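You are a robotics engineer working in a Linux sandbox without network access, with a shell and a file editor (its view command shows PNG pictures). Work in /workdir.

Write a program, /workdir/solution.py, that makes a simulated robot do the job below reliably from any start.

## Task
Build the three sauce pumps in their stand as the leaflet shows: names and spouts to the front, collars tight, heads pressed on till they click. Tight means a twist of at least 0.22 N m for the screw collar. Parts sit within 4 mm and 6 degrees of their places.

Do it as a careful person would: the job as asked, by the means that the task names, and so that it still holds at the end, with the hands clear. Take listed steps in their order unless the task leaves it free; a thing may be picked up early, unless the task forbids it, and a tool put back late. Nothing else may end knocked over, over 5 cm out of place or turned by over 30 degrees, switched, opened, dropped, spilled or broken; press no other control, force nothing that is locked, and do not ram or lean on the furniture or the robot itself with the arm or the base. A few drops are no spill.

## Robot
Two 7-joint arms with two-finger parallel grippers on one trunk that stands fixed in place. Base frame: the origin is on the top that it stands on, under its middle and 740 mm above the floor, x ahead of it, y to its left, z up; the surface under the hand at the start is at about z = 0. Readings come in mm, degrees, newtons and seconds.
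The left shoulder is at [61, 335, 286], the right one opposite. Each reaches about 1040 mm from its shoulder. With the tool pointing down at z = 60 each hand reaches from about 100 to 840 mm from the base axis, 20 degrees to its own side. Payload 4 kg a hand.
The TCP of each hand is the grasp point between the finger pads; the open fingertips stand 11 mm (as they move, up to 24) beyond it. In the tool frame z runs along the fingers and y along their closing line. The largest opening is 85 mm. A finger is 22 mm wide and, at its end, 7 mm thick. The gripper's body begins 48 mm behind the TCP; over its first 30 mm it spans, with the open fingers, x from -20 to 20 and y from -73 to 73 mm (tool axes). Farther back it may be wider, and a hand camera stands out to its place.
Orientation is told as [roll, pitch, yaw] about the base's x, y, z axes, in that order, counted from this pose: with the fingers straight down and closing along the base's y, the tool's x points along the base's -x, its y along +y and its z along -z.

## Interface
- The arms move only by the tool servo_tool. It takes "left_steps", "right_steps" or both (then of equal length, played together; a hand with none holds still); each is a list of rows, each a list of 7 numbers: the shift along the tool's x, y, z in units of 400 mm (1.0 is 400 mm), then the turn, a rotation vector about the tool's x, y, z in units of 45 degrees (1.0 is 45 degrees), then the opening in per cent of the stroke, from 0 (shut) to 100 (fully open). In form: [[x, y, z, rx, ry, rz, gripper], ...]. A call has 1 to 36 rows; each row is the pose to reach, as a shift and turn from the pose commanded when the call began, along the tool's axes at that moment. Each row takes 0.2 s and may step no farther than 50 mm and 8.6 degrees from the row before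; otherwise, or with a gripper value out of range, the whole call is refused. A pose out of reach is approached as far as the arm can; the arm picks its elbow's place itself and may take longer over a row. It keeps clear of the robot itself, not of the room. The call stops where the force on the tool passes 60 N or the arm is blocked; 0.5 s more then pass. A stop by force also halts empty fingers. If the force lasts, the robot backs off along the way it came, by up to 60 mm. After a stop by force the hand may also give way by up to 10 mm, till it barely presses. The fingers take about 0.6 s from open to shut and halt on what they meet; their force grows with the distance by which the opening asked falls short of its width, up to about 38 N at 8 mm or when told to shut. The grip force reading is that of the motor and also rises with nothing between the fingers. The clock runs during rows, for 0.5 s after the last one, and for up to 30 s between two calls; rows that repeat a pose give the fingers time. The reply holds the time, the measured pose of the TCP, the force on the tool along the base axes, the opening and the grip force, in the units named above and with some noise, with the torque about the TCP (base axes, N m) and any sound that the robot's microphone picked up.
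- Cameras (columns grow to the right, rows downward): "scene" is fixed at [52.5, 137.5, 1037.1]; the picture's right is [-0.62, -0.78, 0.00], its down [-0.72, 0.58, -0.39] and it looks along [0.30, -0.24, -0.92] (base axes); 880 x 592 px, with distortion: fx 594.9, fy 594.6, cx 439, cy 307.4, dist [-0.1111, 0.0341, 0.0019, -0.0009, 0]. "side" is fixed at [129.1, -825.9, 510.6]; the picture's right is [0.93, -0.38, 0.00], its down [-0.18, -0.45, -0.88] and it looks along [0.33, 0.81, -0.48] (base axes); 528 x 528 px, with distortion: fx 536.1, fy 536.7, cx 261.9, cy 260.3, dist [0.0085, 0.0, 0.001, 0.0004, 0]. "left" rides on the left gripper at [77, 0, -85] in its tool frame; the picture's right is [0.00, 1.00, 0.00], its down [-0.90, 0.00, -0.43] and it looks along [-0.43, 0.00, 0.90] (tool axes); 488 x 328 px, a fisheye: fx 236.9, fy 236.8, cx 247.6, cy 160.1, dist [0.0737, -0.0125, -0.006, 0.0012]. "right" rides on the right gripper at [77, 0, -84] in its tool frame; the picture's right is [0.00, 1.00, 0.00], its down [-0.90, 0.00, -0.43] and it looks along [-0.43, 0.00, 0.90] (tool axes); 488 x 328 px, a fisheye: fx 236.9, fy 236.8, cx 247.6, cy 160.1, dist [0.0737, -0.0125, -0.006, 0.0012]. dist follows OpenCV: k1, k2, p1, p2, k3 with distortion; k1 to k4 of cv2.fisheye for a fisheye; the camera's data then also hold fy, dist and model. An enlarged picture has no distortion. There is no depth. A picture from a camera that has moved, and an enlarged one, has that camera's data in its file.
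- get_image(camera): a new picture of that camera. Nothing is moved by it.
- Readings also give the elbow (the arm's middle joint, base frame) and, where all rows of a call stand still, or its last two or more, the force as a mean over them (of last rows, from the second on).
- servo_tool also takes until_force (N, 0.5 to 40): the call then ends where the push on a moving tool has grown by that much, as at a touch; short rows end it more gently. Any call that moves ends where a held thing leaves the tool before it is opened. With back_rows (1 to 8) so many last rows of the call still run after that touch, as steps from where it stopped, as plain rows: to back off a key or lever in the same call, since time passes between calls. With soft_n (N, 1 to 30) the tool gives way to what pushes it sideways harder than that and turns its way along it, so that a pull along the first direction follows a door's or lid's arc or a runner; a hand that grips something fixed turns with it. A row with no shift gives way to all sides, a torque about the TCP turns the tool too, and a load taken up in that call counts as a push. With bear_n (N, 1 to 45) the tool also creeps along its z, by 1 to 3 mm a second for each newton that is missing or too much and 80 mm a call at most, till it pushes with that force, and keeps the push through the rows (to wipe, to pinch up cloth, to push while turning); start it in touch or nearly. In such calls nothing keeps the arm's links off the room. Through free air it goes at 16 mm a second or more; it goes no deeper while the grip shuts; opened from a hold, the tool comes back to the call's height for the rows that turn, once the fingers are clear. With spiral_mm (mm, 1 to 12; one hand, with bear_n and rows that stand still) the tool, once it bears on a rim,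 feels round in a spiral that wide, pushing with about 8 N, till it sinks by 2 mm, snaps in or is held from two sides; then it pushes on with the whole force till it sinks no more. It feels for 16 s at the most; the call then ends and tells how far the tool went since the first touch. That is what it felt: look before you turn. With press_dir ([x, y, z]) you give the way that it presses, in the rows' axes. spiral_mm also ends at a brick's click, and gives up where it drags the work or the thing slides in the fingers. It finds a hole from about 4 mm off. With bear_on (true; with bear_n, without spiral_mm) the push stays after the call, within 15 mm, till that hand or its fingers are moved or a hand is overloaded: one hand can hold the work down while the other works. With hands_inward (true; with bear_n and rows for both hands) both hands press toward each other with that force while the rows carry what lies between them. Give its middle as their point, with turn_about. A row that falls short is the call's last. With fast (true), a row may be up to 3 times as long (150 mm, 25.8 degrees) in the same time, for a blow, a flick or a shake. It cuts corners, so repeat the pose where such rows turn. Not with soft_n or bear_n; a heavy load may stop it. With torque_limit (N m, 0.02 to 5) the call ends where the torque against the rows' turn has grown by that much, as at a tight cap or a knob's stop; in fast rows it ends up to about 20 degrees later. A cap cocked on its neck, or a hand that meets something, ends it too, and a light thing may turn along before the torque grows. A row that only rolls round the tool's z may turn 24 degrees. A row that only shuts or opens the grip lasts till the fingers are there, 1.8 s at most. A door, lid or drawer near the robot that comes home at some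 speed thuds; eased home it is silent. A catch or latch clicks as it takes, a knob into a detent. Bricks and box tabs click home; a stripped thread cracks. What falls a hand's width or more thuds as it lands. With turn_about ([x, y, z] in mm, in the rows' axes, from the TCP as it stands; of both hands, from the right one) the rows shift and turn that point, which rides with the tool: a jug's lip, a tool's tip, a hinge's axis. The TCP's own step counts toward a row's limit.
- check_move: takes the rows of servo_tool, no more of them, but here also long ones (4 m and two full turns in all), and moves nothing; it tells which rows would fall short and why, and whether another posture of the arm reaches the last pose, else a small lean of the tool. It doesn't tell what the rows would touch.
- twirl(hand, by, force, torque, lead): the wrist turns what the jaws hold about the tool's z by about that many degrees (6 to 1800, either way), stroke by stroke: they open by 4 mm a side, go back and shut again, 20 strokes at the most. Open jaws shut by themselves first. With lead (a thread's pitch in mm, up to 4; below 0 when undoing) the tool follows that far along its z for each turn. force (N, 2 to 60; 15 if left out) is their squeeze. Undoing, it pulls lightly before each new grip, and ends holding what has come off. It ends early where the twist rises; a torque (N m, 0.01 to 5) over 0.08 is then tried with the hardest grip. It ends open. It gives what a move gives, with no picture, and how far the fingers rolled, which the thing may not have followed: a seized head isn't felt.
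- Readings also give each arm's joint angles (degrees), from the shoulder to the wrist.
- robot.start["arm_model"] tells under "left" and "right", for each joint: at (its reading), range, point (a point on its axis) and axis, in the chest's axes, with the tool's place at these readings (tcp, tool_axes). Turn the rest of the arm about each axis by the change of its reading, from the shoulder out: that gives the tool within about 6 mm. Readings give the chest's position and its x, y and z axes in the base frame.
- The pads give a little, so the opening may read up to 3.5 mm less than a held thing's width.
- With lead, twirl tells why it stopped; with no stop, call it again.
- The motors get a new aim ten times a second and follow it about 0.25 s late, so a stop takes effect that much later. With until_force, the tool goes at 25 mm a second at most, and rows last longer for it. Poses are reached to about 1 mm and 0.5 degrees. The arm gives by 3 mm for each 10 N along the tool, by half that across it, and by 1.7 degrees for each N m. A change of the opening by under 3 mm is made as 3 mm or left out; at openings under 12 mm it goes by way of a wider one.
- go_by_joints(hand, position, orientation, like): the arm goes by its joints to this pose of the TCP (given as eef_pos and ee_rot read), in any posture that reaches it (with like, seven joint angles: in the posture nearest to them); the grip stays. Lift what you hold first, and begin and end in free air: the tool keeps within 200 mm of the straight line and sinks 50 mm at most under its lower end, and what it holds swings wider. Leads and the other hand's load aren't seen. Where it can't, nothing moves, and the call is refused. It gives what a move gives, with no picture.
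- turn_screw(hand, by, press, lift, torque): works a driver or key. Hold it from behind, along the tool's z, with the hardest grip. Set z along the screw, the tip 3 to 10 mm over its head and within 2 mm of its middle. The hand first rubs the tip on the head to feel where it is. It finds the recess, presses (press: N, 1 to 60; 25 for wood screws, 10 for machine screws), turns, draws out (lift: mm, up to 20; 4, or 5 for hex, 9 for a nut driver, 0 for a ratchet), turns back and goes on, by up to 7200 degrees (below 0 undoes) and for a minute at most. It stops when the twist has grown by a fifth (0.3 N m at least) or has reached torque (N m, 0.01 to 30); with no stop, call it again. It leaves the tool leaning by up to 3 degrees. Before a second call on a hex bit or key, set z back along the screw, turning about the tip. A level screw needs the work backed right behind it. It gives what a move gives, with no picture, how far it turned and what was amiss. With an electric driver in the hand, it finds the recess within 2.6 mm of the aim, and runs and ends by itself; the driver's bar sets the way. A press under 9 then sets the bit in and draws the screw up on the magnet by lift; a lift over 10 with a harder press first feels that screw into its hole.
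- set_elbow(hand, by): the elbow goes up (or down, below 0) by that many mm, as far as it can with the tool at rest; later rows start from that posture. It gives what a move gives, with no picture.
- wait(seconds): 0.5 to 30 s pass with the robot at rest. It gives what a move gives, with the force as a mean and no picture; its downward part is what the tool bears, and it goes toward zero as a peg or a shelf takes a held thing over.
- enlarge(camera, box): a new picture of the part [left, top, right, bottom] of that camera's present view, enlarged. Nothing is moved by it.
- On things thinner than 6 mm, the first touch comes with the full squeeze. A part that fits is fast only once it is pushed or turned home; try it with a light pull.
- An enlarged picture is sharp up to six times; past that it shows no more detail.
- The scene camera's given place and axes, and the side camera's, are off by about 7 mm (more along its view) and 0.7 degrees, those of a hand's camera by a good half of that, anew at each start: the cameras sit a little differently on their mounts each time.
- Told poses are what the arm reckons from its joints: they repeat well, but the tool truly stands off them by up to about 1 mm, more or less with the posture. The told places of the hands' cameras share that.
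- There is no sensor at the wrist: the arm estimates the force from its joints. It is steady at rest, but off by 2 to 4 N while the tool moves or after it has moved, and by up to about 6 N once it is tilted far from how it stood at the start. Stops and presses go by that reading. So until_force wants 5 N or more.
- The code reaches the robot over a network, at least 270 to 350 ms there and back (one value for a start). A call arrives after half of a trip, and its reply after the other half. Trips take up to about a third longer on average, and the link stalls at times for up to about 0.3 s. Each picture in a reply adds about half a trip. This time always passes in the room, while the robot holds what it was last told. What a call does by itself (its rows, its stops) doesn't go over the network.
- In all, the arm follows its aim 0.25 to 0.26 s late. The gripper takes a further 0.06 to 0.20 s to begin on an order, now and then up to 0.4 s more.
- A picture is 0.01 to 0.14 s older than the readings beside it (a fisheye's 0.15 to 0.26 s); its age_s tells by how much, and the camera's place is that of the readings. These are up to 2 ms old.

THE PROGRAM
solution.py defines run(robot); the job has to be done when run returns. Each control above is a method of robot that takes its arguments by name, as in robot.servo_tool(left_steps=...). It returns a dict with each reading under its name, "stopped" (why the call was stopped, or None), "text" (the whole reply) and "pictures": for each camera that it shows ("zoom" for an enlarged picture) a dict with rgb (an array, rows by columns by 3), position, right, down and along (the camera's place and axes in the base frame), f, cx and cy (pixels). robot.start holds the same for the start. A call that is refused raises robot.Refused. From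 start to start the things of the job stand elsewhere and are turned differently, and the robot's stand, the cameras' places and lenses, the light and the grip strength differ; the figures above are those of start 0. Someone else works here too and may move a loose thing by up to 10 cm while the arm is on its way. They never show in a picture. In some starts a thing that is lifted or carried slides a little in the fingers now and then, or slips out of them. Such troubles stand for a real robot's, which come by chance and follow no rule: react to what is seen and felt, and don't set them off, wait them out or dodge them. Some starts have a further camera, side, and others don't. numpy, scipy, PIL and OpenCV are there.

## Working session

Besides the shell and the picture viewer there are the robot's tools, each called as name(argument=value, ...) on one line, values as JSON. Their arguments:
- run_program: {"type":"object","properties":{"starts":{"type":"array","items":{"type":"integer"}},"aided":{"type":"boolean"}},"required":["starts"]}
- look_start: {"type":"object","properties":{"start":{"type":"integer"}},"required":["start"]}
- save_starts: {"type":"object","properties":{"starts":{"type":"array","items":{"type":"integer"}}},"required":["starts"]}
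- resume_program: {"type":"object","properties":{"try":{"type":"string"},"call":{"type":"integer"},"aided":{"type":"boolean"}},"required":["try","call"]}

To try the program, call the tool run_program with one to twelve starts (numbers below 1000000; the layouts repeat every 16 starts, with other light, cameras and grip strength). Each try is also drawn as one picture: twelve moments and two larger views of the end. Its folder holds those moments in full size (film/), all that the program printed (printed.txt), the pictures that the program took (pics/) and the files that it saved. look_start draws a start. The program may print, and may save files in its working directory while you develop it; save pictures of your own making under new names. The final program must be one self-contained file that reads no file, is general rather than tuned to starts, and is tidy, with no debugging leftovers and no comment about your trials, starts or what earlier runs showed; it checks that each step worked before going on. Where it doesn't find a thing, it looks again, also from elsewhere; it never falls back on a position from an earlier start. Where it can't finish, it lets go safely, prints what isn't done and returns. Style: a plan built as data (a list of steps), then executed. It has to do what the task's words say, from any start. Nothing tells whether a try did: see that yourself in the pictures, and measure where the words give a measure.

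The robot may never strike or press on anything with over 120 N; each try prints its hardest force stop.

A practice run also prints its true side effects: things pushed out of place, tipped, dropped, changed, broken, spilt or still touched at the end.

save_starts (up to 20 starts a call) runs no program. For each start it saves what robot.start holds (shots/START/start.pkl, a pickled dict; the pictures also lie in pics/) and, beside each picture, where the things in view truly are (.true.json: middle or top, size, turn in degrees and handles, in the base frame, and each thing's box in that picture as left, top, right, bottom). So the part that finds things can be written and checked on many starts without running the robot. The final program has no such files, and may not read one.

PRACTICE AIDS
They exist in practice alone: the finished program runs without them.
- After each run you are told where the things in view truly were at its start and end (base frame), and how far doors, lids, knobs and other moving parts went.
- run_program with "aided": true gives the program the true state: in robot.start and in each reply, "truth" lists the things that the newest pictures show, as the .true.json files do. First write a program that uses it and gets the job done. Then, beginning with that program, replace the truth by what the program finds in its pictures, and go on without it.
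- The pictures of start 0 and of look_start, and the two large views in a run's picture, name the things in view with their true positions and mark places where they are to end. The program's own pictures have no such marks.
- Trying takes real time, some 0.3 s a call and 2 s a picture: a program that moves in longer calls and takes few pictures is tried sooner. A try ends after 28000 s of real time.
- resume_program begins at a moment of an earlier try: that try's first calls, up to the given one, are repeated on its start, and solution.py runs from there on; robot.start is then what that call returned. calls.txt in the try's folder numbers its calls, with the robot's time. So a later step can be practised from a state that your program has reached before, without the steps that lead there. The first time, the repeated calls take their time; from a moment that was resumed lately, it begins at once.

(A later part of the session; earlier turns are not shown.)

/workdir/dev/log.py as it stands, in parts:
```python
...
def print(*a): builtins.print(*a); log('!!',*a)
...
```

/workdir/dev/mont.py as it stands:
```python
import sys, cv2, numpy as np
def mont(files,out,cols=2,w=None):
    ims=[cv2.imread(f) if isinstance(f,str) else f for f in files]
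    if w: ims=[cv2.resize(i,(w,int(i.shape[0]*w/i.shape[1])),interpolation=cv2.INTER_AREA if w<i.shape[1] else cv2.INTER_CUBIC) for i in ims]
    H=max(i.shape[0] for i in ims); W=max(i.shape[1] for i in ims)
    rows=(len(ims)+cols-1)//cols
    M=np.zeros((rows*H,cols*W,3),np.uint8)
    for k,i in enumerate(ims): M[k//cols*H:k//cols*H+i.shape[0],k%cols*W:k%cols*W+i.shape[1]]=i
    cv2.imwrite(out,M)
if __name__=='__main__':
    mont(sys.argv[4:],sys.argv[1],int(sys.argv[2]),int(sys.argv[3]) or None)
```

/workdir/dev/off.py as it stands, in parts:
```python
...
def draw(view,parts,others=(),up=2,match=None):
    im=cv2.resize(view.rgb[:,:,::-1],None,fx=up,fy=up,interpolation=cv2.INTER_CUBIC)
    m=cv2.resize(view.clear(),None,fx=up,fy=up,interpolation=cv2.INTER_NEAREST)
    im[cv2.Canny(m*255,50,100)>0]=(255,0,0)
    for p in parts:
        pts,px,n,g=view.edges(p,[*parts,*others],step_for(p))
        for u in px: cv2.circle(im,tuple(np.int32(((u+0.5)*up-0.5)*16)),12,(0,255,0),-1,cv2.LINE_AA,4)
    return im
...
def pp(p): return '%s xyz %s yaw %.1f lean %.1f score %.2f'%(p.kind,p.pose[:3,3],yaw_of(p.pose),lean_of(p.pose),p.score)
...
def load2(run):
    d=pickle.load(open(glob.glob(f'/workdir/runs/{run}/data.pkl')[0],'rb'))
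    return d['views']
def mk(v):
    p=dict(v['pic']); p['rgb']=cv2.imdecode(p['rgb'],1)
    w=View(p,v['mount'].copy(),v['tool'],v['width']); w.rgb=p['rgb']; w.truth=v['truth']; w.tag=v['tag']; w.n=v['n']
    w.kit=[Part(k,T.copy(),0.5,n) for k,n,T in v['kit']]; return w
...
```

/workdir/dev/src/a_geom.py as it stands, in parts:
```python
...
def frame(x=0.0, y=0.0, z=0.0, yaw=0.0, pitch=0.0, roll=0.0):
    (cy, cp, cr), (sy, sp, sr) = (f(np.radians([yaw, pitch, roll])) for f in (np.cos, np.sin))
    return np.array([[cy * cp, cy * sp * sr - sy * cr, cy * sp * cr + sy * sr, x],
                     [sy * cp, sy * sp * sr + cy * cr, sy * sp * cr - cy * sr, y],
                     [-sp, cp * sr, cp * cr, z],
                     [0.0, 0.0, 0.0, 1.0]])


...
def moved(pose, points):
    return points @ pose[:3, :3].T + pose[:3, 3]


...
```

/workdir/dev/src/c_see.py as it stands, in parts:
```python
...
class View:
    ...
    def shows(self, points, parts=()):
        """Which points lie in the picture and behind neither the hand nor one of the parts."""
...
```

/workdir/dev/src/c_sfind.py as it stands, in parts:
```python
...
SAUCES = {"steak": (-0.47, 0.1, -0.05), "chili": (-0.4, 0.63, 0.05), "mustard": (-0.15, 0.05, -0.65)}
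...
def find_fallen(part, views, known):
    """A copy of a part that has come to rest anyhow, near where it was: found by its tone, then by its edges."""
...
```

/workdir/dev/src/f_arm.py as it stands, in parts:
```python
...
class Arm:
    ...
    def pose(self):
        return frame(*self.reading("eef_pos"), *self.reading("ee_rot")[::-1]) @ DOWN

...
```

```bash
cd /workdir && sed -n 331,600p dev/src/h_job.py; cat dev/log.py dev/off.py
```

```text
        self.pick(part, way)
        self.put_down(way.arm, way.goal)

    def make_room(self):
        """Moves the heads that the growing pumps would hem in to open table, while that is easy."""
        poses, later = {part: part.pose for part in self.kit}, {}
        for step in PLAN:
            part = self.part_for(step)
            if step.kind == "head" and part.score:
                later[part] = self.outlook(part, part.pose, lambda part: alike("head", self.seat(step)))
            part.pose = self.seat(step)
        for part in self.kit:
            part.pose = poses.get(part, self.stand.pose)
        for part in later:
            if later[part] > 15 + self.outlook(part, part.pose, self.upright_places):
                self.persist("moving a head aside", self.move_aside, part)

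    def upright_places(self, part):
        return self.free_places(part, [frame()])

    def move_aside(self, part):
        self.let_go()
        if part.score == 0:
            self.seek(part)
        for way in self.ways(part, self.upright_places(part))[:1]:
            self.carry(part, way)

    def stand_up(self, part):
        """Sets a part that has fallen over on its foot again."""
        if lean_of(part.pose) > 8:
            self.carry(part, self.handy_way(part, self.upright_places))

    def handy_way(self, part, goals_of):
        """The best way to one of a part's goals; if there is none, it is laid down anew so that there is."""
        for _ in range(3):
            for way in self.ways(part, goals_of(part)):
                return way
            ways = self.ways(part, self.free_places(part, RESTS[part.kind]))
            if not ways:
                break
            distinct = {id(way.goal): way for way in reversed(ways)}.values()
            self.carry(part, min(distinct, key=lambda way: way.cost + self.outlook(part, way.goal, goals_of)))
        raise Setback("no hand can take it as it lies")

    def outlook(self, part, pose, goals_of):
        """The cost of carrying a part to one of its goals from another pose."""
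        here, part.pose = part.pose, pose
        ways = self.ways(part, goals_of(part))
        part.pose = here
        return ways[0].cost if ways else 1000 + 5 * lean_of(pose)

    def pick(self, part, way):
        arm, grasp, hold, before = way.arm, way.grasp, HOLDS[part.kind], part.pose
        self.tried.append((arm, part.pose @ grasp))
        arm.opening = way.opening
        self.peek(arm, part.pose @ grasp, 60)
        views = [arm.look(part.cloud(100))]
        if self.refit(part, views, 5):
            arm.travel(raised(part.pose @ grasp, 45), self.room(part))
            views.append(arm.look(part.cloud(100)))
        if not self.refit(part, views):
            part.score = 0
            self.tried.pop()
            raise Setback("it is not where it was")
        if norm(motion_of(inv(before) @ part.pose)) > 9:
            self.tried.pop()
            raise Setback("it lies otherwise than it seemed")
        tool, part.tone = part.pose @ grasp, tint(part, views, self.kit)
        arm.align(tool, 16)
        if arm.lower(tool) < 2.5:
            arm.open(0)
            if max(hold.width - 3.5, 1) < arm.width < hold.width + 3.5:
                error = (inv(tool) @ arm.pose)[:3, 3]
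                arm.load, arm.grasp = part, grasp @ frame(error[0], 0, error[2])
                part.pose = arm.pose @ inv(arm.grasp)
                return
            arm.open(way.opening)
        arm.shift([0, 0, 50])
        raise Setback("the fingers did not close on it")

    # Setting down

    def set_in(self, step, arm, turn):
        hold, guide = HOLDS[step.kind], self.guide(step)
        tool = lambda back=0.0: self.seat(step) @ frame(back) @ turn @ arm.grasp
        left = lambda: (arm.pose - tool())[2, 3]
        for trial in range(3):
            self.peek(arm, tool(hold.run_up), hold.entry + 20)
            if not self.refit(guide, [arm.look(guide.cloud(100))], 2):
                self.stand.score = 0
                raise Setback(f"the {guide.kind} is not where it was")
            arm.travel(raised(tool(hold.run_up), hold.entry + 24), self.room())
            self.mend_grasp(arm, 1 if trial else 2.5)
            arm.align(tool(), hold.entry + 2)
            if arm.lower(tool(), 3) > hold.perch + 3.5 and not self.mend_grasp(arm):
                arm.feel_round()
            if left() < hold.perch + 3.5 and norm((arm.pose - tool())[:2, 3]) < 5:
                if step.fastening == "push":
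                    self.start_push(step, arm, tool())
                return self.release(arm)
            print(f"{step}: it stops {left():.0f} mm over its seat")
            arm.shift([0, 0, hold.entry + 20 - left()])
        raise Setback("it does not go in")

    def start_push(self, step, arm, tool):
        """Presses a held part in as hard as the grip allows; if it gives no way, it may stand on the rim."""
        left, clicked = arm.press(tool, 24)
        if not clicked and left > HOLDS[step.kind].perch:
            arm.feel_round()
            clicked = arm.press(tool, 24)[1]
        if clicked:
            self.fast.add(step)

    def mend_grasp(self, arm, least=2.5):
        """Looks whether the load has sunk, slid or swung between the pads, and allows for that."""
        part, closing = arm.load, arm.pose[:3, 1]
        pads = frame(*moved(arm.pose, np.array([0, 0, fingertip(arm.width) - 8])),
                     yaw=np.degrees(np.arctan2(-closing[0], closing[1])))
        corners = part.cloud(100)
        view = arm.look(np.vstack([corners, corners - [0, 0, SLIDE]]))
        best, deepest = replace(part, score=-1), int(corners[:, 2].max() - pads[2, 3]) + 10
        for freedom, slides, swings, doubt in (((1, 2, 5), (0,), (0,), 0), ((0, 1, 2, 5), (0, -4, 4, -8, 8), (0,), 0.12),
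                                               ((0, 1, 2, 4), (0, -6, 6), (0, -13, 13), 0.2)):
            starts = [pads @ frame(slide, 0, -sink, pitch=swing) @ inv(pads) @ part.pose
                      for sink, slide, swing in itertools.product(range(0, deepest, 3), slides, swings)]
            found = best_fit(part, [view], [], starts, freedom=freedom, axes=pads, reaches=(3, 2, 1.5, 1, 1),
                             allowed=lambda copy: (copy.cloud(100) - corners).mean(0)[2] < 6)
            best = max(best, replace(found, score=found.score - doubt), key=lambda copy: copy.score)
        slid = norm(best.cloud(100) - corners, axis=1).max() > least
        if slid:
            part.pose, arm.grasp = best.pose, inv(best.pose) @ arm.pose
        return slid

    def put_down(self, arm, goal):
        self.go(arm, raised(goal @ arm.grasp, SLIDE + 14))
        self.mend_grasp(arm)
        arm.align(goal @ arm.grasp, 6)
        arm.lower(goal @ arm.grasp, 8)
        self.release(arm)
        arm.shift([0, 0, 45])

    def release(self, arm):
        arm.load = None
        arm.open(arm.width + 9)

    def let_go(self):
        """Sets what a hand still holds down on the table."""
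        for arm in self.arms:
            if arm.load is not None:
                room, hand = self.room(), cloud_of(gripper(round(arm.width + 8)), 10)
                self.put_down(arm, min(self.free_places(arm.load, RESTS[arm.load.kind]), key=lambda goal: (
                    strain(arm.side, goal @ arm.grasp, hand, room) + lean_of(goal)
                    + norm(motion_of(inv(arm.pose) @ goal @ arm.grasp)) / 20)))

    # Making fast

    def upright_tool(self, step, height, opening, turns=ALL_ROUND):
        """An arm and its tool pose straight over a step's seat, as near as may be to how it stands."""
        room, hand, ways = self.room(self.parts[step]), cloud_of(gripper(round(opening)), 10), []
        for arm, turn in itertools.product(self.arms, turns):
            tool = self.seat(step) @ frame(z=height, yaw=turn) @ DOWN
            change = motion_of(inv(arm.pose) @ tool)
            ways.append((strain(arm.side, tool, hand, room, 30) + norm(change[:3]) / 20 + norm(change[3:]) / 10,
                         arm, tool))
        cost, arm, tool = min(ways, key=lambda way: way[0])
        if cost == np.inf:
            raise Setback("no hand can get at it")
        return arm, tool

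    def screw(self, step):
        hold, collar = HOLDS["collar"], self.parts[step]
        arm, tool = self.upright_tool(step, hold.lowest + fingertip(hold.width), hold.width + 12)
        tool = raised(tool, np.clip(self.misfit(step)[1], 0, hold.perch))
        arm.opening = hold.width + 12
        if norm(motion_of(inv(tool) @ arm.pose)) > 12:
            self.go(arm, raised(tool, 40))
        arm.line(tool, 5, until_force=8)
        arm.line(tool)
        for _ in range(3):
            stopped = arm.call("twirl", hand=arm.side, by=900, force=20, torque=TIGHT_TORQUE, lead=THREAD_PITCH)
            arm.opening = arm.width
            if stopped:
                break
        collar.pose = self.seat(step)
        if "torque" not in (stopped or ""):
            raise Setback(f"it does not come tight: {stopped}")

    def push(self, step):
        """Presses a part home with the shut fingertips."""
        hold = HOLDS[step.kind]
        arm, tool = self.upright_tool(step, hold.height + fingertip(0), 0)
        self.go(arm, raised(tool, hold.perch + 18))
        arm.open(0)
        arm.align(tool, hold.perch + 4)
        arm.lower(tool, 3)
        left = arm.press(tool, 50)[0]
        arm.shift([0, 0, 25])
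        arm.opening = STROKE / 2
        self.parts[step].pose[2, 3] = step.place[2] + max(left, 0)
        if left > 2:
            raise Setback(f"it stays {left:.0f} mm from home")

    def aim_spout(self, step):
        """Turns a head on its pump till its spout points to the front."""
        hold, head = HOLDS["head"], self.parts[step]
        askew = yaw_of(inv(self.seat(step)) @ head.pose)
        if abs(askew) > 3.5:
            arm, tool = self.upright_tool(step, hold.lowest + fingertip(hold.width), hold.width + 12, (askew, askew + 180))
            arm.opening = hold.width + 12
            self.go(arm, raised(tool, 30))
            arm.align(tool, 0)
            arm.open(0)
            arm.line(tool @ frame(yaw=askew))
            self.release(arm)
            head.pose = head.pose @ frame(yaw=-askew)

    def check(self, step):
        """Looks at a part from two places and measures how it sits."""
        part = self.parts[step]
        arm, tool = self.upright_tool(step, max(HOLDS[step.kind].height, 150 * (step.kind == "pan")) + 40, 60)
        self.go(arm, tool)
        views = [arm.look(part.cloud(100))]
        self.peek(arm, tool, 20)
        views.append(arm.look(part.cloud(100)))
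        if not self.refit(part, views) or (step.kind == "pan" and tint(part, views)[0] > STOCK["pan"].light[1]):
            part.score = 0
            raise Setback("it is not seen in its place")
        aside, height, angle = self.misfit(step)
        if height > 2.8:
            self.fast.discard(step)
        if aside > 3.8 or abs(height) > 2.8 or angle > 5.5:
            raise Setback(f"it sits {aside:.0f} mm aside, {height:.0f} mm high and {angle:.0f} degrees off")


def run(robot):
    job, todo = Job(robot), list(PLAN)
    try:
        job.survey()
        job.make_room()
        while todo and job.persist(todo[0], job.attempt, todo[0]):
            todo.pop(0)
        job.let_go()
        for arm in job.arms:
            job.park(arm)
    except Setback as setback:
        print(setback)
    print("Not done: " + ", ".join(map(str, todo)) if todo else "All three pumps are built.")


# ---- DEV LOGGING
import pickle, time, builtins, traceback
LOG=open('log.txt','w'); T0=time.time()
def log(*a): builtins.print(*a,file=LOG,flush=True)
def print(*a): builtins.print(*a); log('!!',*a)
np.set_printoptions(precision=1,suppress=True,linewidth=200)
TRUTH=[[]]; OUT=[]; STACK=[]; NC=[0]
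KN={'pump stand':'stand','pump barrel':'barrel','pump plunger':'plunger','screw collar':'collar','pump head':'head','drip pan':'pan'}
def tr(part):
    c=[t for t in TRUTH[0] or [] if KN.get(t['name'],'crock')==part.kind]
    if not c: return ''
    mid=moved(part.pose,np.array({'head':[24,0,10.5]}.get(part.kind,[0,0,part.cloud(100)[:,2].max()*0+max(s.z1 for s in part.solids)/2])))
    t=min(c,key=lambda t:norm(np.array(t['centre'])-mid))
    return ' | true-est %s dyaw %.0f tilt %s z %s'%(np.array(t['centre'])-mid,wrap(t['yaw']-90-yaw_of(part.pose)),t['tilt'],t['foot_top_z'])
def pp(p): return '%s %s yaw %.1f lean %.1f sc %.2f'%(p.name,p.pose[:3,3],yaw_of(p.pose),lean_of(p.pose),p.score)+tr(p)
_call=Arm.call
def call(s,control,**k):
    NC[0]+=1
    r=_call(s,control,**k); rows=k.get(s.side+'_steps')
    log('   #%d'%NC[0],s.side[0],'/'.join(STACK[-2:]),control[:5],len(rows) if rows else '',{a:b for a,b in k.items() if 'steps' not in a and a!='hand'} or '','t %.0f'%s.readings['t'],s.reading('eef_pos'),s.reading('ee_rot'),'F',s.reading('contact_force'),'w',s.width,'q',s.reading('joint angles').round().astype(int),(r or '')[:150])
    ex=[l for l in s.readings['text'].split('\n') if not l.startswith(('left_','right_','t:','chest','truth','stopped in')) and 'joints allow' not in l and not l.endswith('as the arm can: row 1')]
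    if ex: log('        ',str(ex)[:400])
    return r
Arm.call=call
def picture(s,box):
    NC[0]+=1
    r=s.robot.enlarge(camera=s.side,box=[int(v) for v in box]); p=r['pictures']['zoom']; TRUTH[0]=r.get('truth')
    q=dict(p); q['rgb']=cv2.imencode('.jpg',p['rgb'],[1,97,cv2.IMWRITE_JPEG_SAMPLING_FACTOR,cv2.IMWRITE_JPEG_SAMPLING_FACTOR_444])[1]
    OUT.append(dict(n=NC[0],tag='/'.join(STACK),side=s.side,pic=q,tool=s.pose,width=s.width,truth=r.get('truth'),mount=s.mount.copy(),kit=[(p.kind,p.name,p.pose.copy()) for p in JOB[0].kit]))
    log('   #%d'%NC[0],'picture',len(OUT)-1,'f %.0f'%p['f'])
    return View(p,s.mount,s.pose,s.width)
Arm.picture=picture
JOB=[None]
_si=Setback.__init__
def si(s,*a): _si(s,*a); log('  setback',*a)
Setback.__init__=si
def wrapm(cls,name,after=None):
    f=getattr(cls,name)
    def g(s,*a,**k):
        STACK.append(name)
        if cls is not Arm: JOB[0]=s
        try: r=f(s,*a,**k)
        finally: STACK.pop()
        if after: after(s,r,*a)
        return r
    setattr(cls,name,g)
def a_survey(s,r):
    TRUTH[0]=s.arms[0].robot.start.get('truth')
    for a in s.arms: log('mount',a.side,motion_of(a.mount).round(2).tolist())
    for p in s.kit: log('kit',pp(p))
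wrapm(Bench,'survey',a_survey)
wrapm(Bench,'refit',lambda s,r,p,v,*a:log('  refit',STACK[-1],len(v),r,pp(p)))
wrapm(Bench,'seek',lambda s,r,p:log('  seek',pp(p)))
wrapm(Bench,'find_name',lambda s,r,p:log('  named',r,pp(p)))
_let=lettering
def lettering(*a):
    r=_let(*a); log('  strokes %.3f'%r); return r
wrapm(Job,'handy_way',lambda s,r,p,g:log('  way',r.arm.side,'cost %.0f lean %.0f turn %.0f'%(r.cost,180-lean_of(r.grasp),yaw_of(r.grasp@DOWN))))
wrapm(Job,'check',lambda s,r,st:log('  misfit',np.array(s.misfit(st))))
for n in ('orbit','scan','peek','overview','park'): wrapm(Bench,n)
for n in ('pick','set_in','put_down','screw','push'): wrapm(Job,n)
wrapm(Job,'mend_grasp',lambda s,r,a,*k:log('  inhand',r,pp(a.load)))
for n in ('align','straighten'): wrapm(Arm,n)
for n in ('lower','press'): wrapm(Arm,n,lambda s,r,*a:log('  ->',r))
_perf=Job.persist
def perf(s,title,*a):
    log('==== STEP',title,'real %.0f'%(time.time()-T0)); return _perf(s,title,*a)
Job.persist=perf
_run=run
def run(robot):
    try: _run(robot)
    except Exception: print(traceback.format_exc())
    import resource; log('end real %.0f cpu %.0f mem %d'%(time.time()-T0,time.process_time(),resource.getrusage(0).ru_maxrss//1024))
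    pickle.dump(dict(views=OUT,truth=robot.start.get('truth')),open('data.pkl','wb'))
import sys,pickle,time,glob,os
sys.path.insert(0,'/workdir/dev')
from mont import mont
for _f in sorted(glob.glob('/workdir/dev/src/*.py')):
    exec(compile(open(_f).read(),_f,'exec'))
np.set_printoptions(precision=2,suppress=True,linewidth=170)
def draw(view,parts,others=(),up=2,match=None):
    im=cv2.resize(view.rgb[:,:,::-1],None,fx=up,fy=up,interpolation=cv2.INTER_CUBIC)
    m=cv2.resize(view.clear(),None,fx=up,fy=up,interpolation=cv2.INTER_NEAREST)
    im[cv2.Canny(m*255,50,100)>0]=(255,0,0)
    for p in parts:
        pts,px,n,g=view.edges(p,[*parts,*others],step_for(p))
        for u in px: cv2.circle(im,tuple(np.int32(((u+0.5)*up-0.5)*16)),12,(0,255,0),-1,cv2.LINE_AA,4)
    return im
KN={'pump stand':'stand','pump barrel':'barrel','pump plunger':'plunger','screw collar':'collar','pump head':'head','drip pan':'pan'}
def from_truth(t):
    k=KN.get(t['name'],'crock' if 'crock' in t['name'] else None)
    if k is None: return None
    T=frame(t['centre'][0],t['centre'][1],t['foot_top_z'][0],t['yaw']-90)
    if k=='head': T=T@frame(-24)
    p=Part(k,T); p.name=t['name']; p.tilt=t['tilt']; return p
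def truth_parts(tr): return [p for p in map(from_truth,tr) if p]
def load(path,tags=None):
    d=pickle.load(open(path,'rb'))
    mounts={'left':np.eye(4),'right':np.eye(4)}
    vs=[]
    for v in d['views']:
        if v['side'] not in mounts or 'dist' in v['pic'] and v['pic']['dist'] is not None: continue
        if tags and v['tag'] not in tags: continue
        w=View(v['pic'],mounts[v['side']],v['tool'],v['width']); w.rgb=v['pic']['rgb']; w.side=v['side']; w.tag=v['tag']; w.truth=v.get('truth'); vs.append(w)
    return vs,mounts,truth_parts(d['truth'])
def pp(p): return '%s xyz %s yaw %.1f lean %.1f score %.2f'%(p.kind,p.pose[:3,3],yaw_of(p.pose),lean_of(p.pose),p.score)
def pinhole(p,f=200,size=(900,640)):
    K=np.array([[p['f'],0,p['cx']],[0,p['fy'],p['cy']],[0,0,1]]); K2=np.array([[f,0,size[0]/2],[0,f,size[1]/2],[0,0,1.]])
    if p['model']=='fisheye': m=cv2.fisheye.initUndistortRectifyMap(K,np.array(p['dist']),np.eye(3),K2,size,cv2.CV_32FC1)
    else: m=cv2.initUndistortRectifyMap(K,np.array(p['dist']),np.eye(3),K2,size,cv2.CV_32FC1)
    q={k:v for k,v in p.items() if k not in('dist','model')}
    q.update(rgb=cv2.remap(p['rgb'],m[0],m[1],cv2.INTER_CUBIC),f=f,cx=size[0]/2,cy=size[1]/2); return q
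def load2(run):
    d=pickle.load(open(glob.glob(f'/workdir/runs/{run}/data.pkl')[0],'rb'))
    return d['views']
def mk(v):
    p=dict(v['pic']); p['rgb']=cv2.imdecode(p['rgb'],1)
    w=View(p,v['mount'].copy(),v['tool'],v['width']); w.rgb=p['rgb']; w.truth=v['truth']; w.tag=v['tag']; w.n=v['n']
    w.kit=[Part(k,T.copy(),0.5,n) for k,n,T in v['kit']]; return w
def raw(w,size=380):
    im=cv2.resize(w.rgb[:,:,::-1],(size,size),interpolation=cv2.INTER_AREA if w.rgb.shape[0]>size else cv2.INTER_CUBIC)
    cv2.putText(im,'%d %s'%(w.n,w.tag.split('/')[-1]),(3,14),0,0.45,(0,255,255),1); return im
```

```bash
cd /workdir && ls runs | tail -20; cat dev/t26.py; grep -v '^   #' runs/015_start68/log.txt | cut -c1-170 | tail -60
```

```text
012_start30
013_start2
013_start7
014_start64
014_start65
014_start67
014_start68
014_start7
014_start72
014_start73
014_start74
014_start78
014_start79
015_start64
015_start65
015_start67
015_start68
015_start74
015_start78
016_start74
import sys; sys.path.insert(0,'dev')
from off import *
def true_of(w,part):
    c=[t for t in w.truth or [] if KN.get(t['name'],'crock')==part.kind]
    mid=moved(part.pose,np.array({'head':[24,0,10.5]}.get(part.kind,[0,0,max(s.z1 for s in part.solids)/2])))
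    if not c: return None
    t=min(c,key=lambda t:norm(np.array(t['centre'])-mid)); d=np.array(t['centre'])-mid
    return d if norm(d)<30 else None
def held(w):
    return min((p for p in w.kit if p.kind in HOLDS),key=lambda p:norm(p.cloud(6)-(w.tool@frame(z=10))[:3,3],axis=1).min())
def views(runs):
    for run in runs:
        for i,v in enumerate(load2(run)):
            if v['tag'].endswith('mend_grasp') and v['width']>1:
                w=mk(v); yield run,i,w,held(w)
if __name__=='__main__':
  for run,i,w,part in views(sys.argv[1:]):
    pads=w.tool@frame(z=fingertip(w.width)-8); corners=part.cloud(100)
    res=[best_fit(part,[w],[],[part.pose],freedom=(0,1),axes=pads,reaches=(1,1))]
    for freedom,swings in (((0,1,2),(0,)),((0,1,2,4),(0,-13,13))):
        starts=[frame(z=-sink)@pads@frame(x,pitch=swing)@inv(pads)@part.pose for sink,x,swing in itertools.product(range(0,22,3),(0,-4,4,-8,8),swings)]
        res.append(best_fit(part,[w],[],starts,freedom=freedom,axes=pads,reaches=(3,2,1.5,1,1),allowed=lambda c:(c.cloud(100)-corners).mean(0)[2]<6))
    d=true_of(w,part)
    print(run[-7:],i,'%-7s'%part.kind,'true',None if d is None else (w.tool[:3,:3].T@d).round(0),' | '.join('%.2f %s'%(r.score,motion_of(inv(pads)@r.pose@inv(part.pose)@pads)[[0,2,4]].round(0)) for r in res),flush=True)
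  refit pick 2 True chili [428.6 217.4  28. ] yaw 135.8 lean 90.0 sc 0.76 | true-est [ 0.3  0.4 -0. ] dyaw 90 tilt 90 z [0.0, 56.0]
  -> -0.015026221291815745
  inhand True chili [502.8 263.9  56.7] yaw 56.5 lean 90.2 sc 0.76 | true-est [1.  0.5 0.4] dyaw 44 tilt 89 z [29.0, 86.0]
  -> -3.951034374281683
  way right cost 41 lean 57 turn 0
  refit pick 1 True chili [506.2 268.2  24.2] yaw -14.8 lean 90.2 sc 0.64 | true-est [-0.5  0.4  3.9] dyaw -45 tilt 90 z [0.0, 56.0]
  refit pick 2 True chili [505.9 268.2  27.6] yaw 5.7 lean 90.6 sc 0.78 | true-est [-0.1  0.3  0.8] dyaw -66 tilt 90 z [0.0, 56.0]
  -> -0.2760115674106629
  inhand False chili [179.7 100.2  30. ] yaw 149.9 lean 0.2 sc 0.78 | true-est [ 1.4 -0.1 -1. ] dyaw -90 tilt 1 z [29.0, 108.0]
  -> 0.8057886914773746
  refit find_name 1 True chili [179.5  97.9   0.8] yaw 152.6 lean 0.2 sc 0.66 | true-est [ 0.7  1.  -0.8] dyaw -93 tilt 0 z [0.0, 78.0]
  strokes 0.139
  refit find_name 1 True chili [179.7  98.9   0.8] yaw 149.6 lean 0.2 sc 0.67 | true-est [ 0.4  0.1 -0.8] dyaw -90 tilt 0 z [0.0, 78.0]
  strokes 0.049
  refit find_name 1 True chili [180.5  98.8   0.8] yaw 147.3 lean 0.2 sc 0.67 | true-est [-0.4  0.1 -0.8] dyaw -87 tilt 0 z [0.0, 78.0]
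  strokes 0.616
  refit find_name 1 True chili [179.9  98.7   0.8] yaw 149.1 lean 0.2 sc 0.67 | true-est [ 0.2  0.2 -0.8] dyaw -89 tilt 0 z [0.0, 78.0]
  strokes 0.102
  named True chili [179.9  98.7   0.8] yaw 59.1 lean 0.2 sc 0.67 | true-est [ 0.2  0.2 -0.8] dyaw 1 tilt 0 z [0.0, 78.0]
  way right cost 34 lean 0 turn -90
  refit pick 1 True chili [180.   99.4   0.8] yaw 59.7 lean 0.2 sc 0.75 | true-est [ 0.1 -0.4 -0.8] dyaw 0 tilt 0 z [0.0, 78.0]
  refit pick 2 True chili [180.3  99.2   0.8] yaw 59.8 lean 0.2 sc 0.67 | true-est [-0.2 -0.2 -0.8] dyaw 0 tilt 0 z [0.0, 78.0]
  -> 0.0011544932871530023
  refit set_in 1 True stand [379.6 -45.8   0. ] yaw 172.6 lean 0.0 sc 0.81 | true-est [0.4 0.8 0. ] dyaw 0 tilt 0 z [0.0, 26.0]
  inhand True chili [405.3 -48.7  38.7] yaw 172.7 lean 0.2 sc 0.67 | true-est [ 0.8 -0.5  0.3] dyaw 0 tilt 0 z [39.0, 118.0]
  -> -0.6876924382161462
  refit check 2 True chili [406.2 -49.5   7.3] yaw 172.5 lean 0.1 sc 0.74 | true-est [0.8 0.4 0.7] dyaw 1 tilt 0 z [8.0, 86.0]
  misfit [ 0.6 -0.7  0.2]
==== STEP mustard crock real 797
  refit find_name 1 True mustard [553.2 277.7   0. ] yaw 81.2 lean 0.0 sc 0.70 | true-est [-1.2  0.3  0. ] dyaw -1 tilt 0 z [0.0, 78.0]
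  strokes 0.042
  refit find_name 1 True mustard [552.5 275.8   0. ] yaw 80.4 lean 0.0 sc 0.80 | true-est [-0.5  2.2  0. ] dyaw -0 tilt 0 z [0.0, 78.0]
  strokes 0.393
  refit find_name 1 True mustard [551.8 277.5   0. ] yaw 80.3 lean 0.0 sc 0.80 | true-est [0.2 0.5 0. ] dyaw -0 tilt 0 z [0.0, 78.0]
  strokes 0.023
  refit find_name 1 True mustard [552.3 278.9   0. ] yaw 81.1 lean 0.0 sc 0.76 | true-est [-0.3 -0.9  0. ] dyaw -1 tilt 0 z [0.0, 78.0]
  strokes 0.036
  named True mustard [552.3 278.9   0. ] yaw 81.1 lean 0.0 sc 0.76 | true-est [-0.3 -0.9  0. ] dyaw -1 tilt 0 z [0.0, 78.0]
  way left cost 33 lean 12 turn 0
  refit pick 1 True mustard [552.3 277.3   0. ] yaw 80.6 lean 0.0 sc 0.74 | true-est [-0.3  0.7  0. ] dyaw -1 tilt 0 z [0.0, 78.0]
  refit pick 2 True mustard [552.3 277.4   0. ] yaw 80.8 lean 0.0 sc 0.74 | true-est [-0.3  0.6  0. ] dyaw -1 tilt 0 z [0.0, 78.0]
  -> -1.0668637159027625
  setback the left arm stopped on its way: stopped in row 6 (left hand): the held thing left the tool; the commanded pose is now the measured one
  refit set_in 1 True stand [381.1 -45.9   0. ] yaw 172.7 lean 0.0 sc 0.74 | true-est [-1.1  0.9  0. ] dyaw 0 tilt 0 z [0.0, 26.0]
  setback it slipped from the fingers
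!! mustard crock: it slipped from the fingers
  setback it is nowhere to be seen
!! mustard crock: it is nowhere to be seen
  setback it is nowhere to be seen
!! mustard crock: it is nowhere to be seen
  setback it is nowhere to be seen
!! mustard crock: it is nowhere to be seen
  setback it is nowhere to be seen
!! mustard crock: it is nowhere to be seen
  setback it is nowhere to be seen
!! mustard crock: it is nowhere to be seen
  setback it is nowhere to be seen
!! mustard crock: it is nowhere to be seen
!! Not done: mustard crock, steak barrel, chili barrel, mustard barrel, steak collar, chili collar, mustard collar, steak plunger, chili plunger, mustard plunger, steak h
end real 1405 cpu 378 mem 346
```

```bash
cd /workdir && cat > dev/t28.py <<'E'
import sys; sys.path.insert(0,'dev')
from off import *
vs=load2('015_start68')
idx=[i for i,v in enumerate(vs) if 'overview' in v['tag']]
print(idx)
groups=[];
for i in idx:
    if groups and i==groups[-1][-1]+1 and len(groups[-1])<6: groups[-1].append(i)
    else: groups.append([i])
for g in groups[:3]:
    W=[mk(vs[i]) for i in g]
    kit=W[0].kit
    print(g,[ (t['name'],t['centre'],t['tilt']) for t in W[-1].truth if 'crock' in t['name']])
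    for p in kit:
        if p.kind=='crock': print('  ',p.name,p.pose[:3,3])
    name='chili' if g is groups[0] else 'mustard'
    part=[p for p in kit if p.name==name][0]
    part.tone=np.array(SAUCES[name])
    t=time.time()
    f=find_fallen(part,W,[p for p in kit if p is not part])
    print(None if f is None else (pp(f),moved(f.pose,np.array([0,0,39.]))),time.time()-t)
    if f is not None and name=='mustard': cv2.imwrite('dev/o.png',mont([draw(w,[f],up=1) for w in W],3))
E
OMP_NUM_THREADS=1 python dev/t28.py; sed -n 1,20p dev/mont.py
```

```text
[64, 65, 66, 67, 68, 69, 111, 112, 113, 114, 115, 116, 135, 136, 137, 138, 139, 140, 159, 160, 161, 162, 163, 164, 183, 184, 185, 186, 187, 188, 207, 208, 209, 210, 211, 212, 231, 232, 233, 234, 235, 236]
[64, 65, 66, 67, 68, 69] [('steak crock', [418.0, 38.0, 47.0], 0), ('chili crock', [401.0, 245.0, 28.0], 90), ('mustard crock', [552.0, 278.0, 39.0], 0)]
   mustard [552.76 277.16   0.  ]
   steak [417.89  37.66   8.3 ]
   chili [407.03 -49.65  50.  ]
('crock xyz [566.18  13.11  67.03] yaw 162.8 lean 104.0 score 0.38', array([528.57,  17.3 ,  57.59])) 27.016164779663086
[111, 112, 113, 114, 115, 116] [('steak crock', [418.0, 38.0, 47.0], 0), ('chili crock', [407.0, -49.0, 47.0], 0), ('mustard crock', [526.0, 180.0, 45.0], 48)]
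   mustard [ 395.28 -136.11   50.4 ]
   steak [417.89  37.66   8.3 ]
   chili [406.19 -49.51   7.31]
('crock xyz [ 539.92 -347.82   98.09] yaw 89.0 lean 104.8 score 0.45', array([ 549.1 , -311.25,   88.12])) 23.83839201927185
import sys, cv2, numpy as np
def mont(files,out,cols=2,w=None):
    ims=[cv2.imread(f) if isinstance(f,str) else f for f in files]
    if w: ims=[cv2.resize(i,(w,int(i.shape[0]*w/i.shape[1])),interpolation=cv2.INTER_AREA if w<i.shape[1] else cv2.INTER_CUBIC) for i in ims]
    H=max(i.shape[0] for i in ims); W=max(i.shape[1] for i in ims)
    rows=(len(ims)+cols-1)//cols
    M=np.zeros((rows*H,cols*W,3),np.uint8)
    for k,i in enumerate(ims): M[k//cols*H:k//cols*H+i.shape[0],k%cols*W:k%cols*W+i.shape[1]]=i
    cv2.imwrite(out,M)
if __name__=='__main__':
    mont(sys.argv[4:],sys.argv[1],int(sys.argv[2]),int(sys.argv[3]) or None)Traceback (most recent call last):
  File "/workdir/dev/t28.py", line 22, in <module>
    if f is not None and name=='mustard': cv2.imwrite('dev/o.png',mont([draw(w,[f],up=1) for w in W],3))
                                                                  ~~~~^^^^^^^^^^^^^^^^^^^^^^^^^^^^^^^^^
  File "/workdir/dev/mont.py", line 9, in mont
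    cv2.imwrite(out,M)
    ~~~~~~~~~~~^^^^^^^
cv2.error: OpenCV(4.12.0) :-1: error: (-5:Bad argument) in function 'imwrite'
> Overload resolution failed:
>  - Expected 'filename' to be a str or path-like object
>  - Expected 'filename' to be a str or path-like object
```

```bash
cd /workdir && grep -n -B3 -A3 'left the tool' runs/015_start68/log.txt | cut -c1-260; cat > dev/t28.py <<'E'
import sys; sys.path.insert(0,'dev')
from off import *
vs=load2('015_start68')
for name,rng,spot in (('chili',range(64,70),(420,230)),('mustard',range(111,135),(510,160))):
    W=[mk(vs[i]) for i in rng]
    W=[w for w in W if w.shows(np.array([[*spot,30.]]))[0]]
    kit=W[0].kit
    print([w.n for w in W],[ (t['name'],t['centre'],t['tilt']) for t in W[-1].truth if 'crock' in t['name']])
    print([pp(p) for p in kit if p.kind=='leaflet'])
    part=[p for p in kit if p.name==name][0]
    part.tone=np.array(SAUCES[name]); part.pose=frame(*spot,50)
    t=time.time()
    f=find_fallen(part,W,[p for p in kit if p is not part])
    print(None if f is None else (pp(f),moved(f.pose,np.array([0,0,39.]))),time.time()-t)
    if f is not None and name=='mustard': mont([draw(w,[f],up=1) for w in W],'dev/o.png',3,450)
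E
OMP_NUM_THREADS=1 python dev/t28.py
```

```text
209-   #143 l pick/lower servo 8 {'until_force': 7} t 304 [459.9 239.2  54.1] [  0.4  -0.2 120.2] F [1.  0.5 1.2] w 74.1 q [  3  36 -13 112  14  34  34] 
210-  -> -0.01817264868381585
211-   #144 l pick servo 1  t 306 [459.9 239.2  54.1] [  0.3  -0.2 120.3] F [1.2 1.5 0.6] w 55.9 q [  3  36 -13 112  14  34  34] 
212:   #145 l set_in/peek servo 24  t 308 [444.6 152.1  98.8] [  0.1  -0.5 153.9] F [-0.4  1.3 -1.5] w 0.0 q [ 21  32  -6 107   4  42  -2] stopped in row 6 (left hand): the held thing left the tool; the commanded pose is now the measured one
213:  setback the left arm stopped on its way: stopped in row 6 (left hand): the held thing left the tool; the commanded pose is now the measured one
214-   #146 l set_in/peek servo 18  t 313 [401.4 -93.9 100.4] [ -0.1   0.2 -96.9] F [ 0.4  0.  -0.7] w 0.0 q [  62   44   20   83  -17   56 -121] 
215-   #147 picture 63 f 323
216-  refit set_in 1 True stand [380.6 -45.7   0. ] yaw 172.8 lean 0.0 sc 0.85 | true-est [-0.6  0.7  0. ] dyaw 0 tilt 0 z [0.0, 26.0]
--
397-   #283 l pick/lower servo 7 {'until_force': 7} t 612 [552.2 276.1  54.7] [  0.1 -12.   80.6] F [0.4 1.2 0.7] w 74.1 q [ 9 44 -8 95 25 46 67] 
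398-  -> -1.0668637159027625
399-   #284 l pick servo 1  t 614 [551.7 276.2  55.4] [  0.1 -12.   80.5] F [0.4 1.4 1. ] w 55.9 q [ 9 44 -8 95 25 46 67] 
400:   #285 l set_in/peek servo 17  t 616 [502.9 182.8 168.9] [ -2.6  -6.8 101.9] F [-0.3  2.3  0.7] w 0.0 q [17 31 -9 93 13 59 46] stopped in row 6 (left hand): the held thing left the tool; the commanded pose is now the measured one
401:  setback the left arm stopped on its way: stopped in row 6 (left hand): the held thing left the tool; the commanded pose is now the measured one
402-   #286 l set_in/peek servo 16  t 621 [ 352.4 -131.4  110.4] [  0.  -12.2 172.7] F [ 2.7  1.7 -0.1] w 0.0 q [ 52  48  -2  70  -8  70 -42] 
403-   #287 picture 110 f 114
404-  refit set_in 1 True stand [381.1 -45.9   0. ] yaw 172.7 lean 0.0 sc 0.74 | true-est [-1.1  0.9  0. ] dyaw 0 tilt 0 z [0.0, 26.0]
[156] [('steak crock', [418.0, 38.0, 47.0], 0), ('chili crock', [401.0, 245.0, 28.0], 90), ('mustard crock', [552.0, 278.0, 39.0], 0)]
['leaflet xyz [491.13 -70.65   0.  ] yaw -180.0 lean 0.0 score 0.50']
('crock xyz [407.79 265.97  84.09] yaw -31.8 lean 144.7 score 0.39', array([407.78, 243.45,  52.25])) 7.027629852294922
[295, 306, 307, 326] [('steak crock', [418.0, 38.0, 47.0], 0), ('chili crock', [407.0, -49.0, 47.0], 0), ('mustard crock', [526.0, 180.0, 45.0], 48)]
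['leaflet xyz [491.13 -70.65   0.  ] yaw -180.0 lean 0.0 score 0.50']
('crock xyz [530.97 148.6   21.74] yaw 85.8 lean 72.6 score 0.54', array([525.65, 185.43,  33.41])) 21.377045392990112
```

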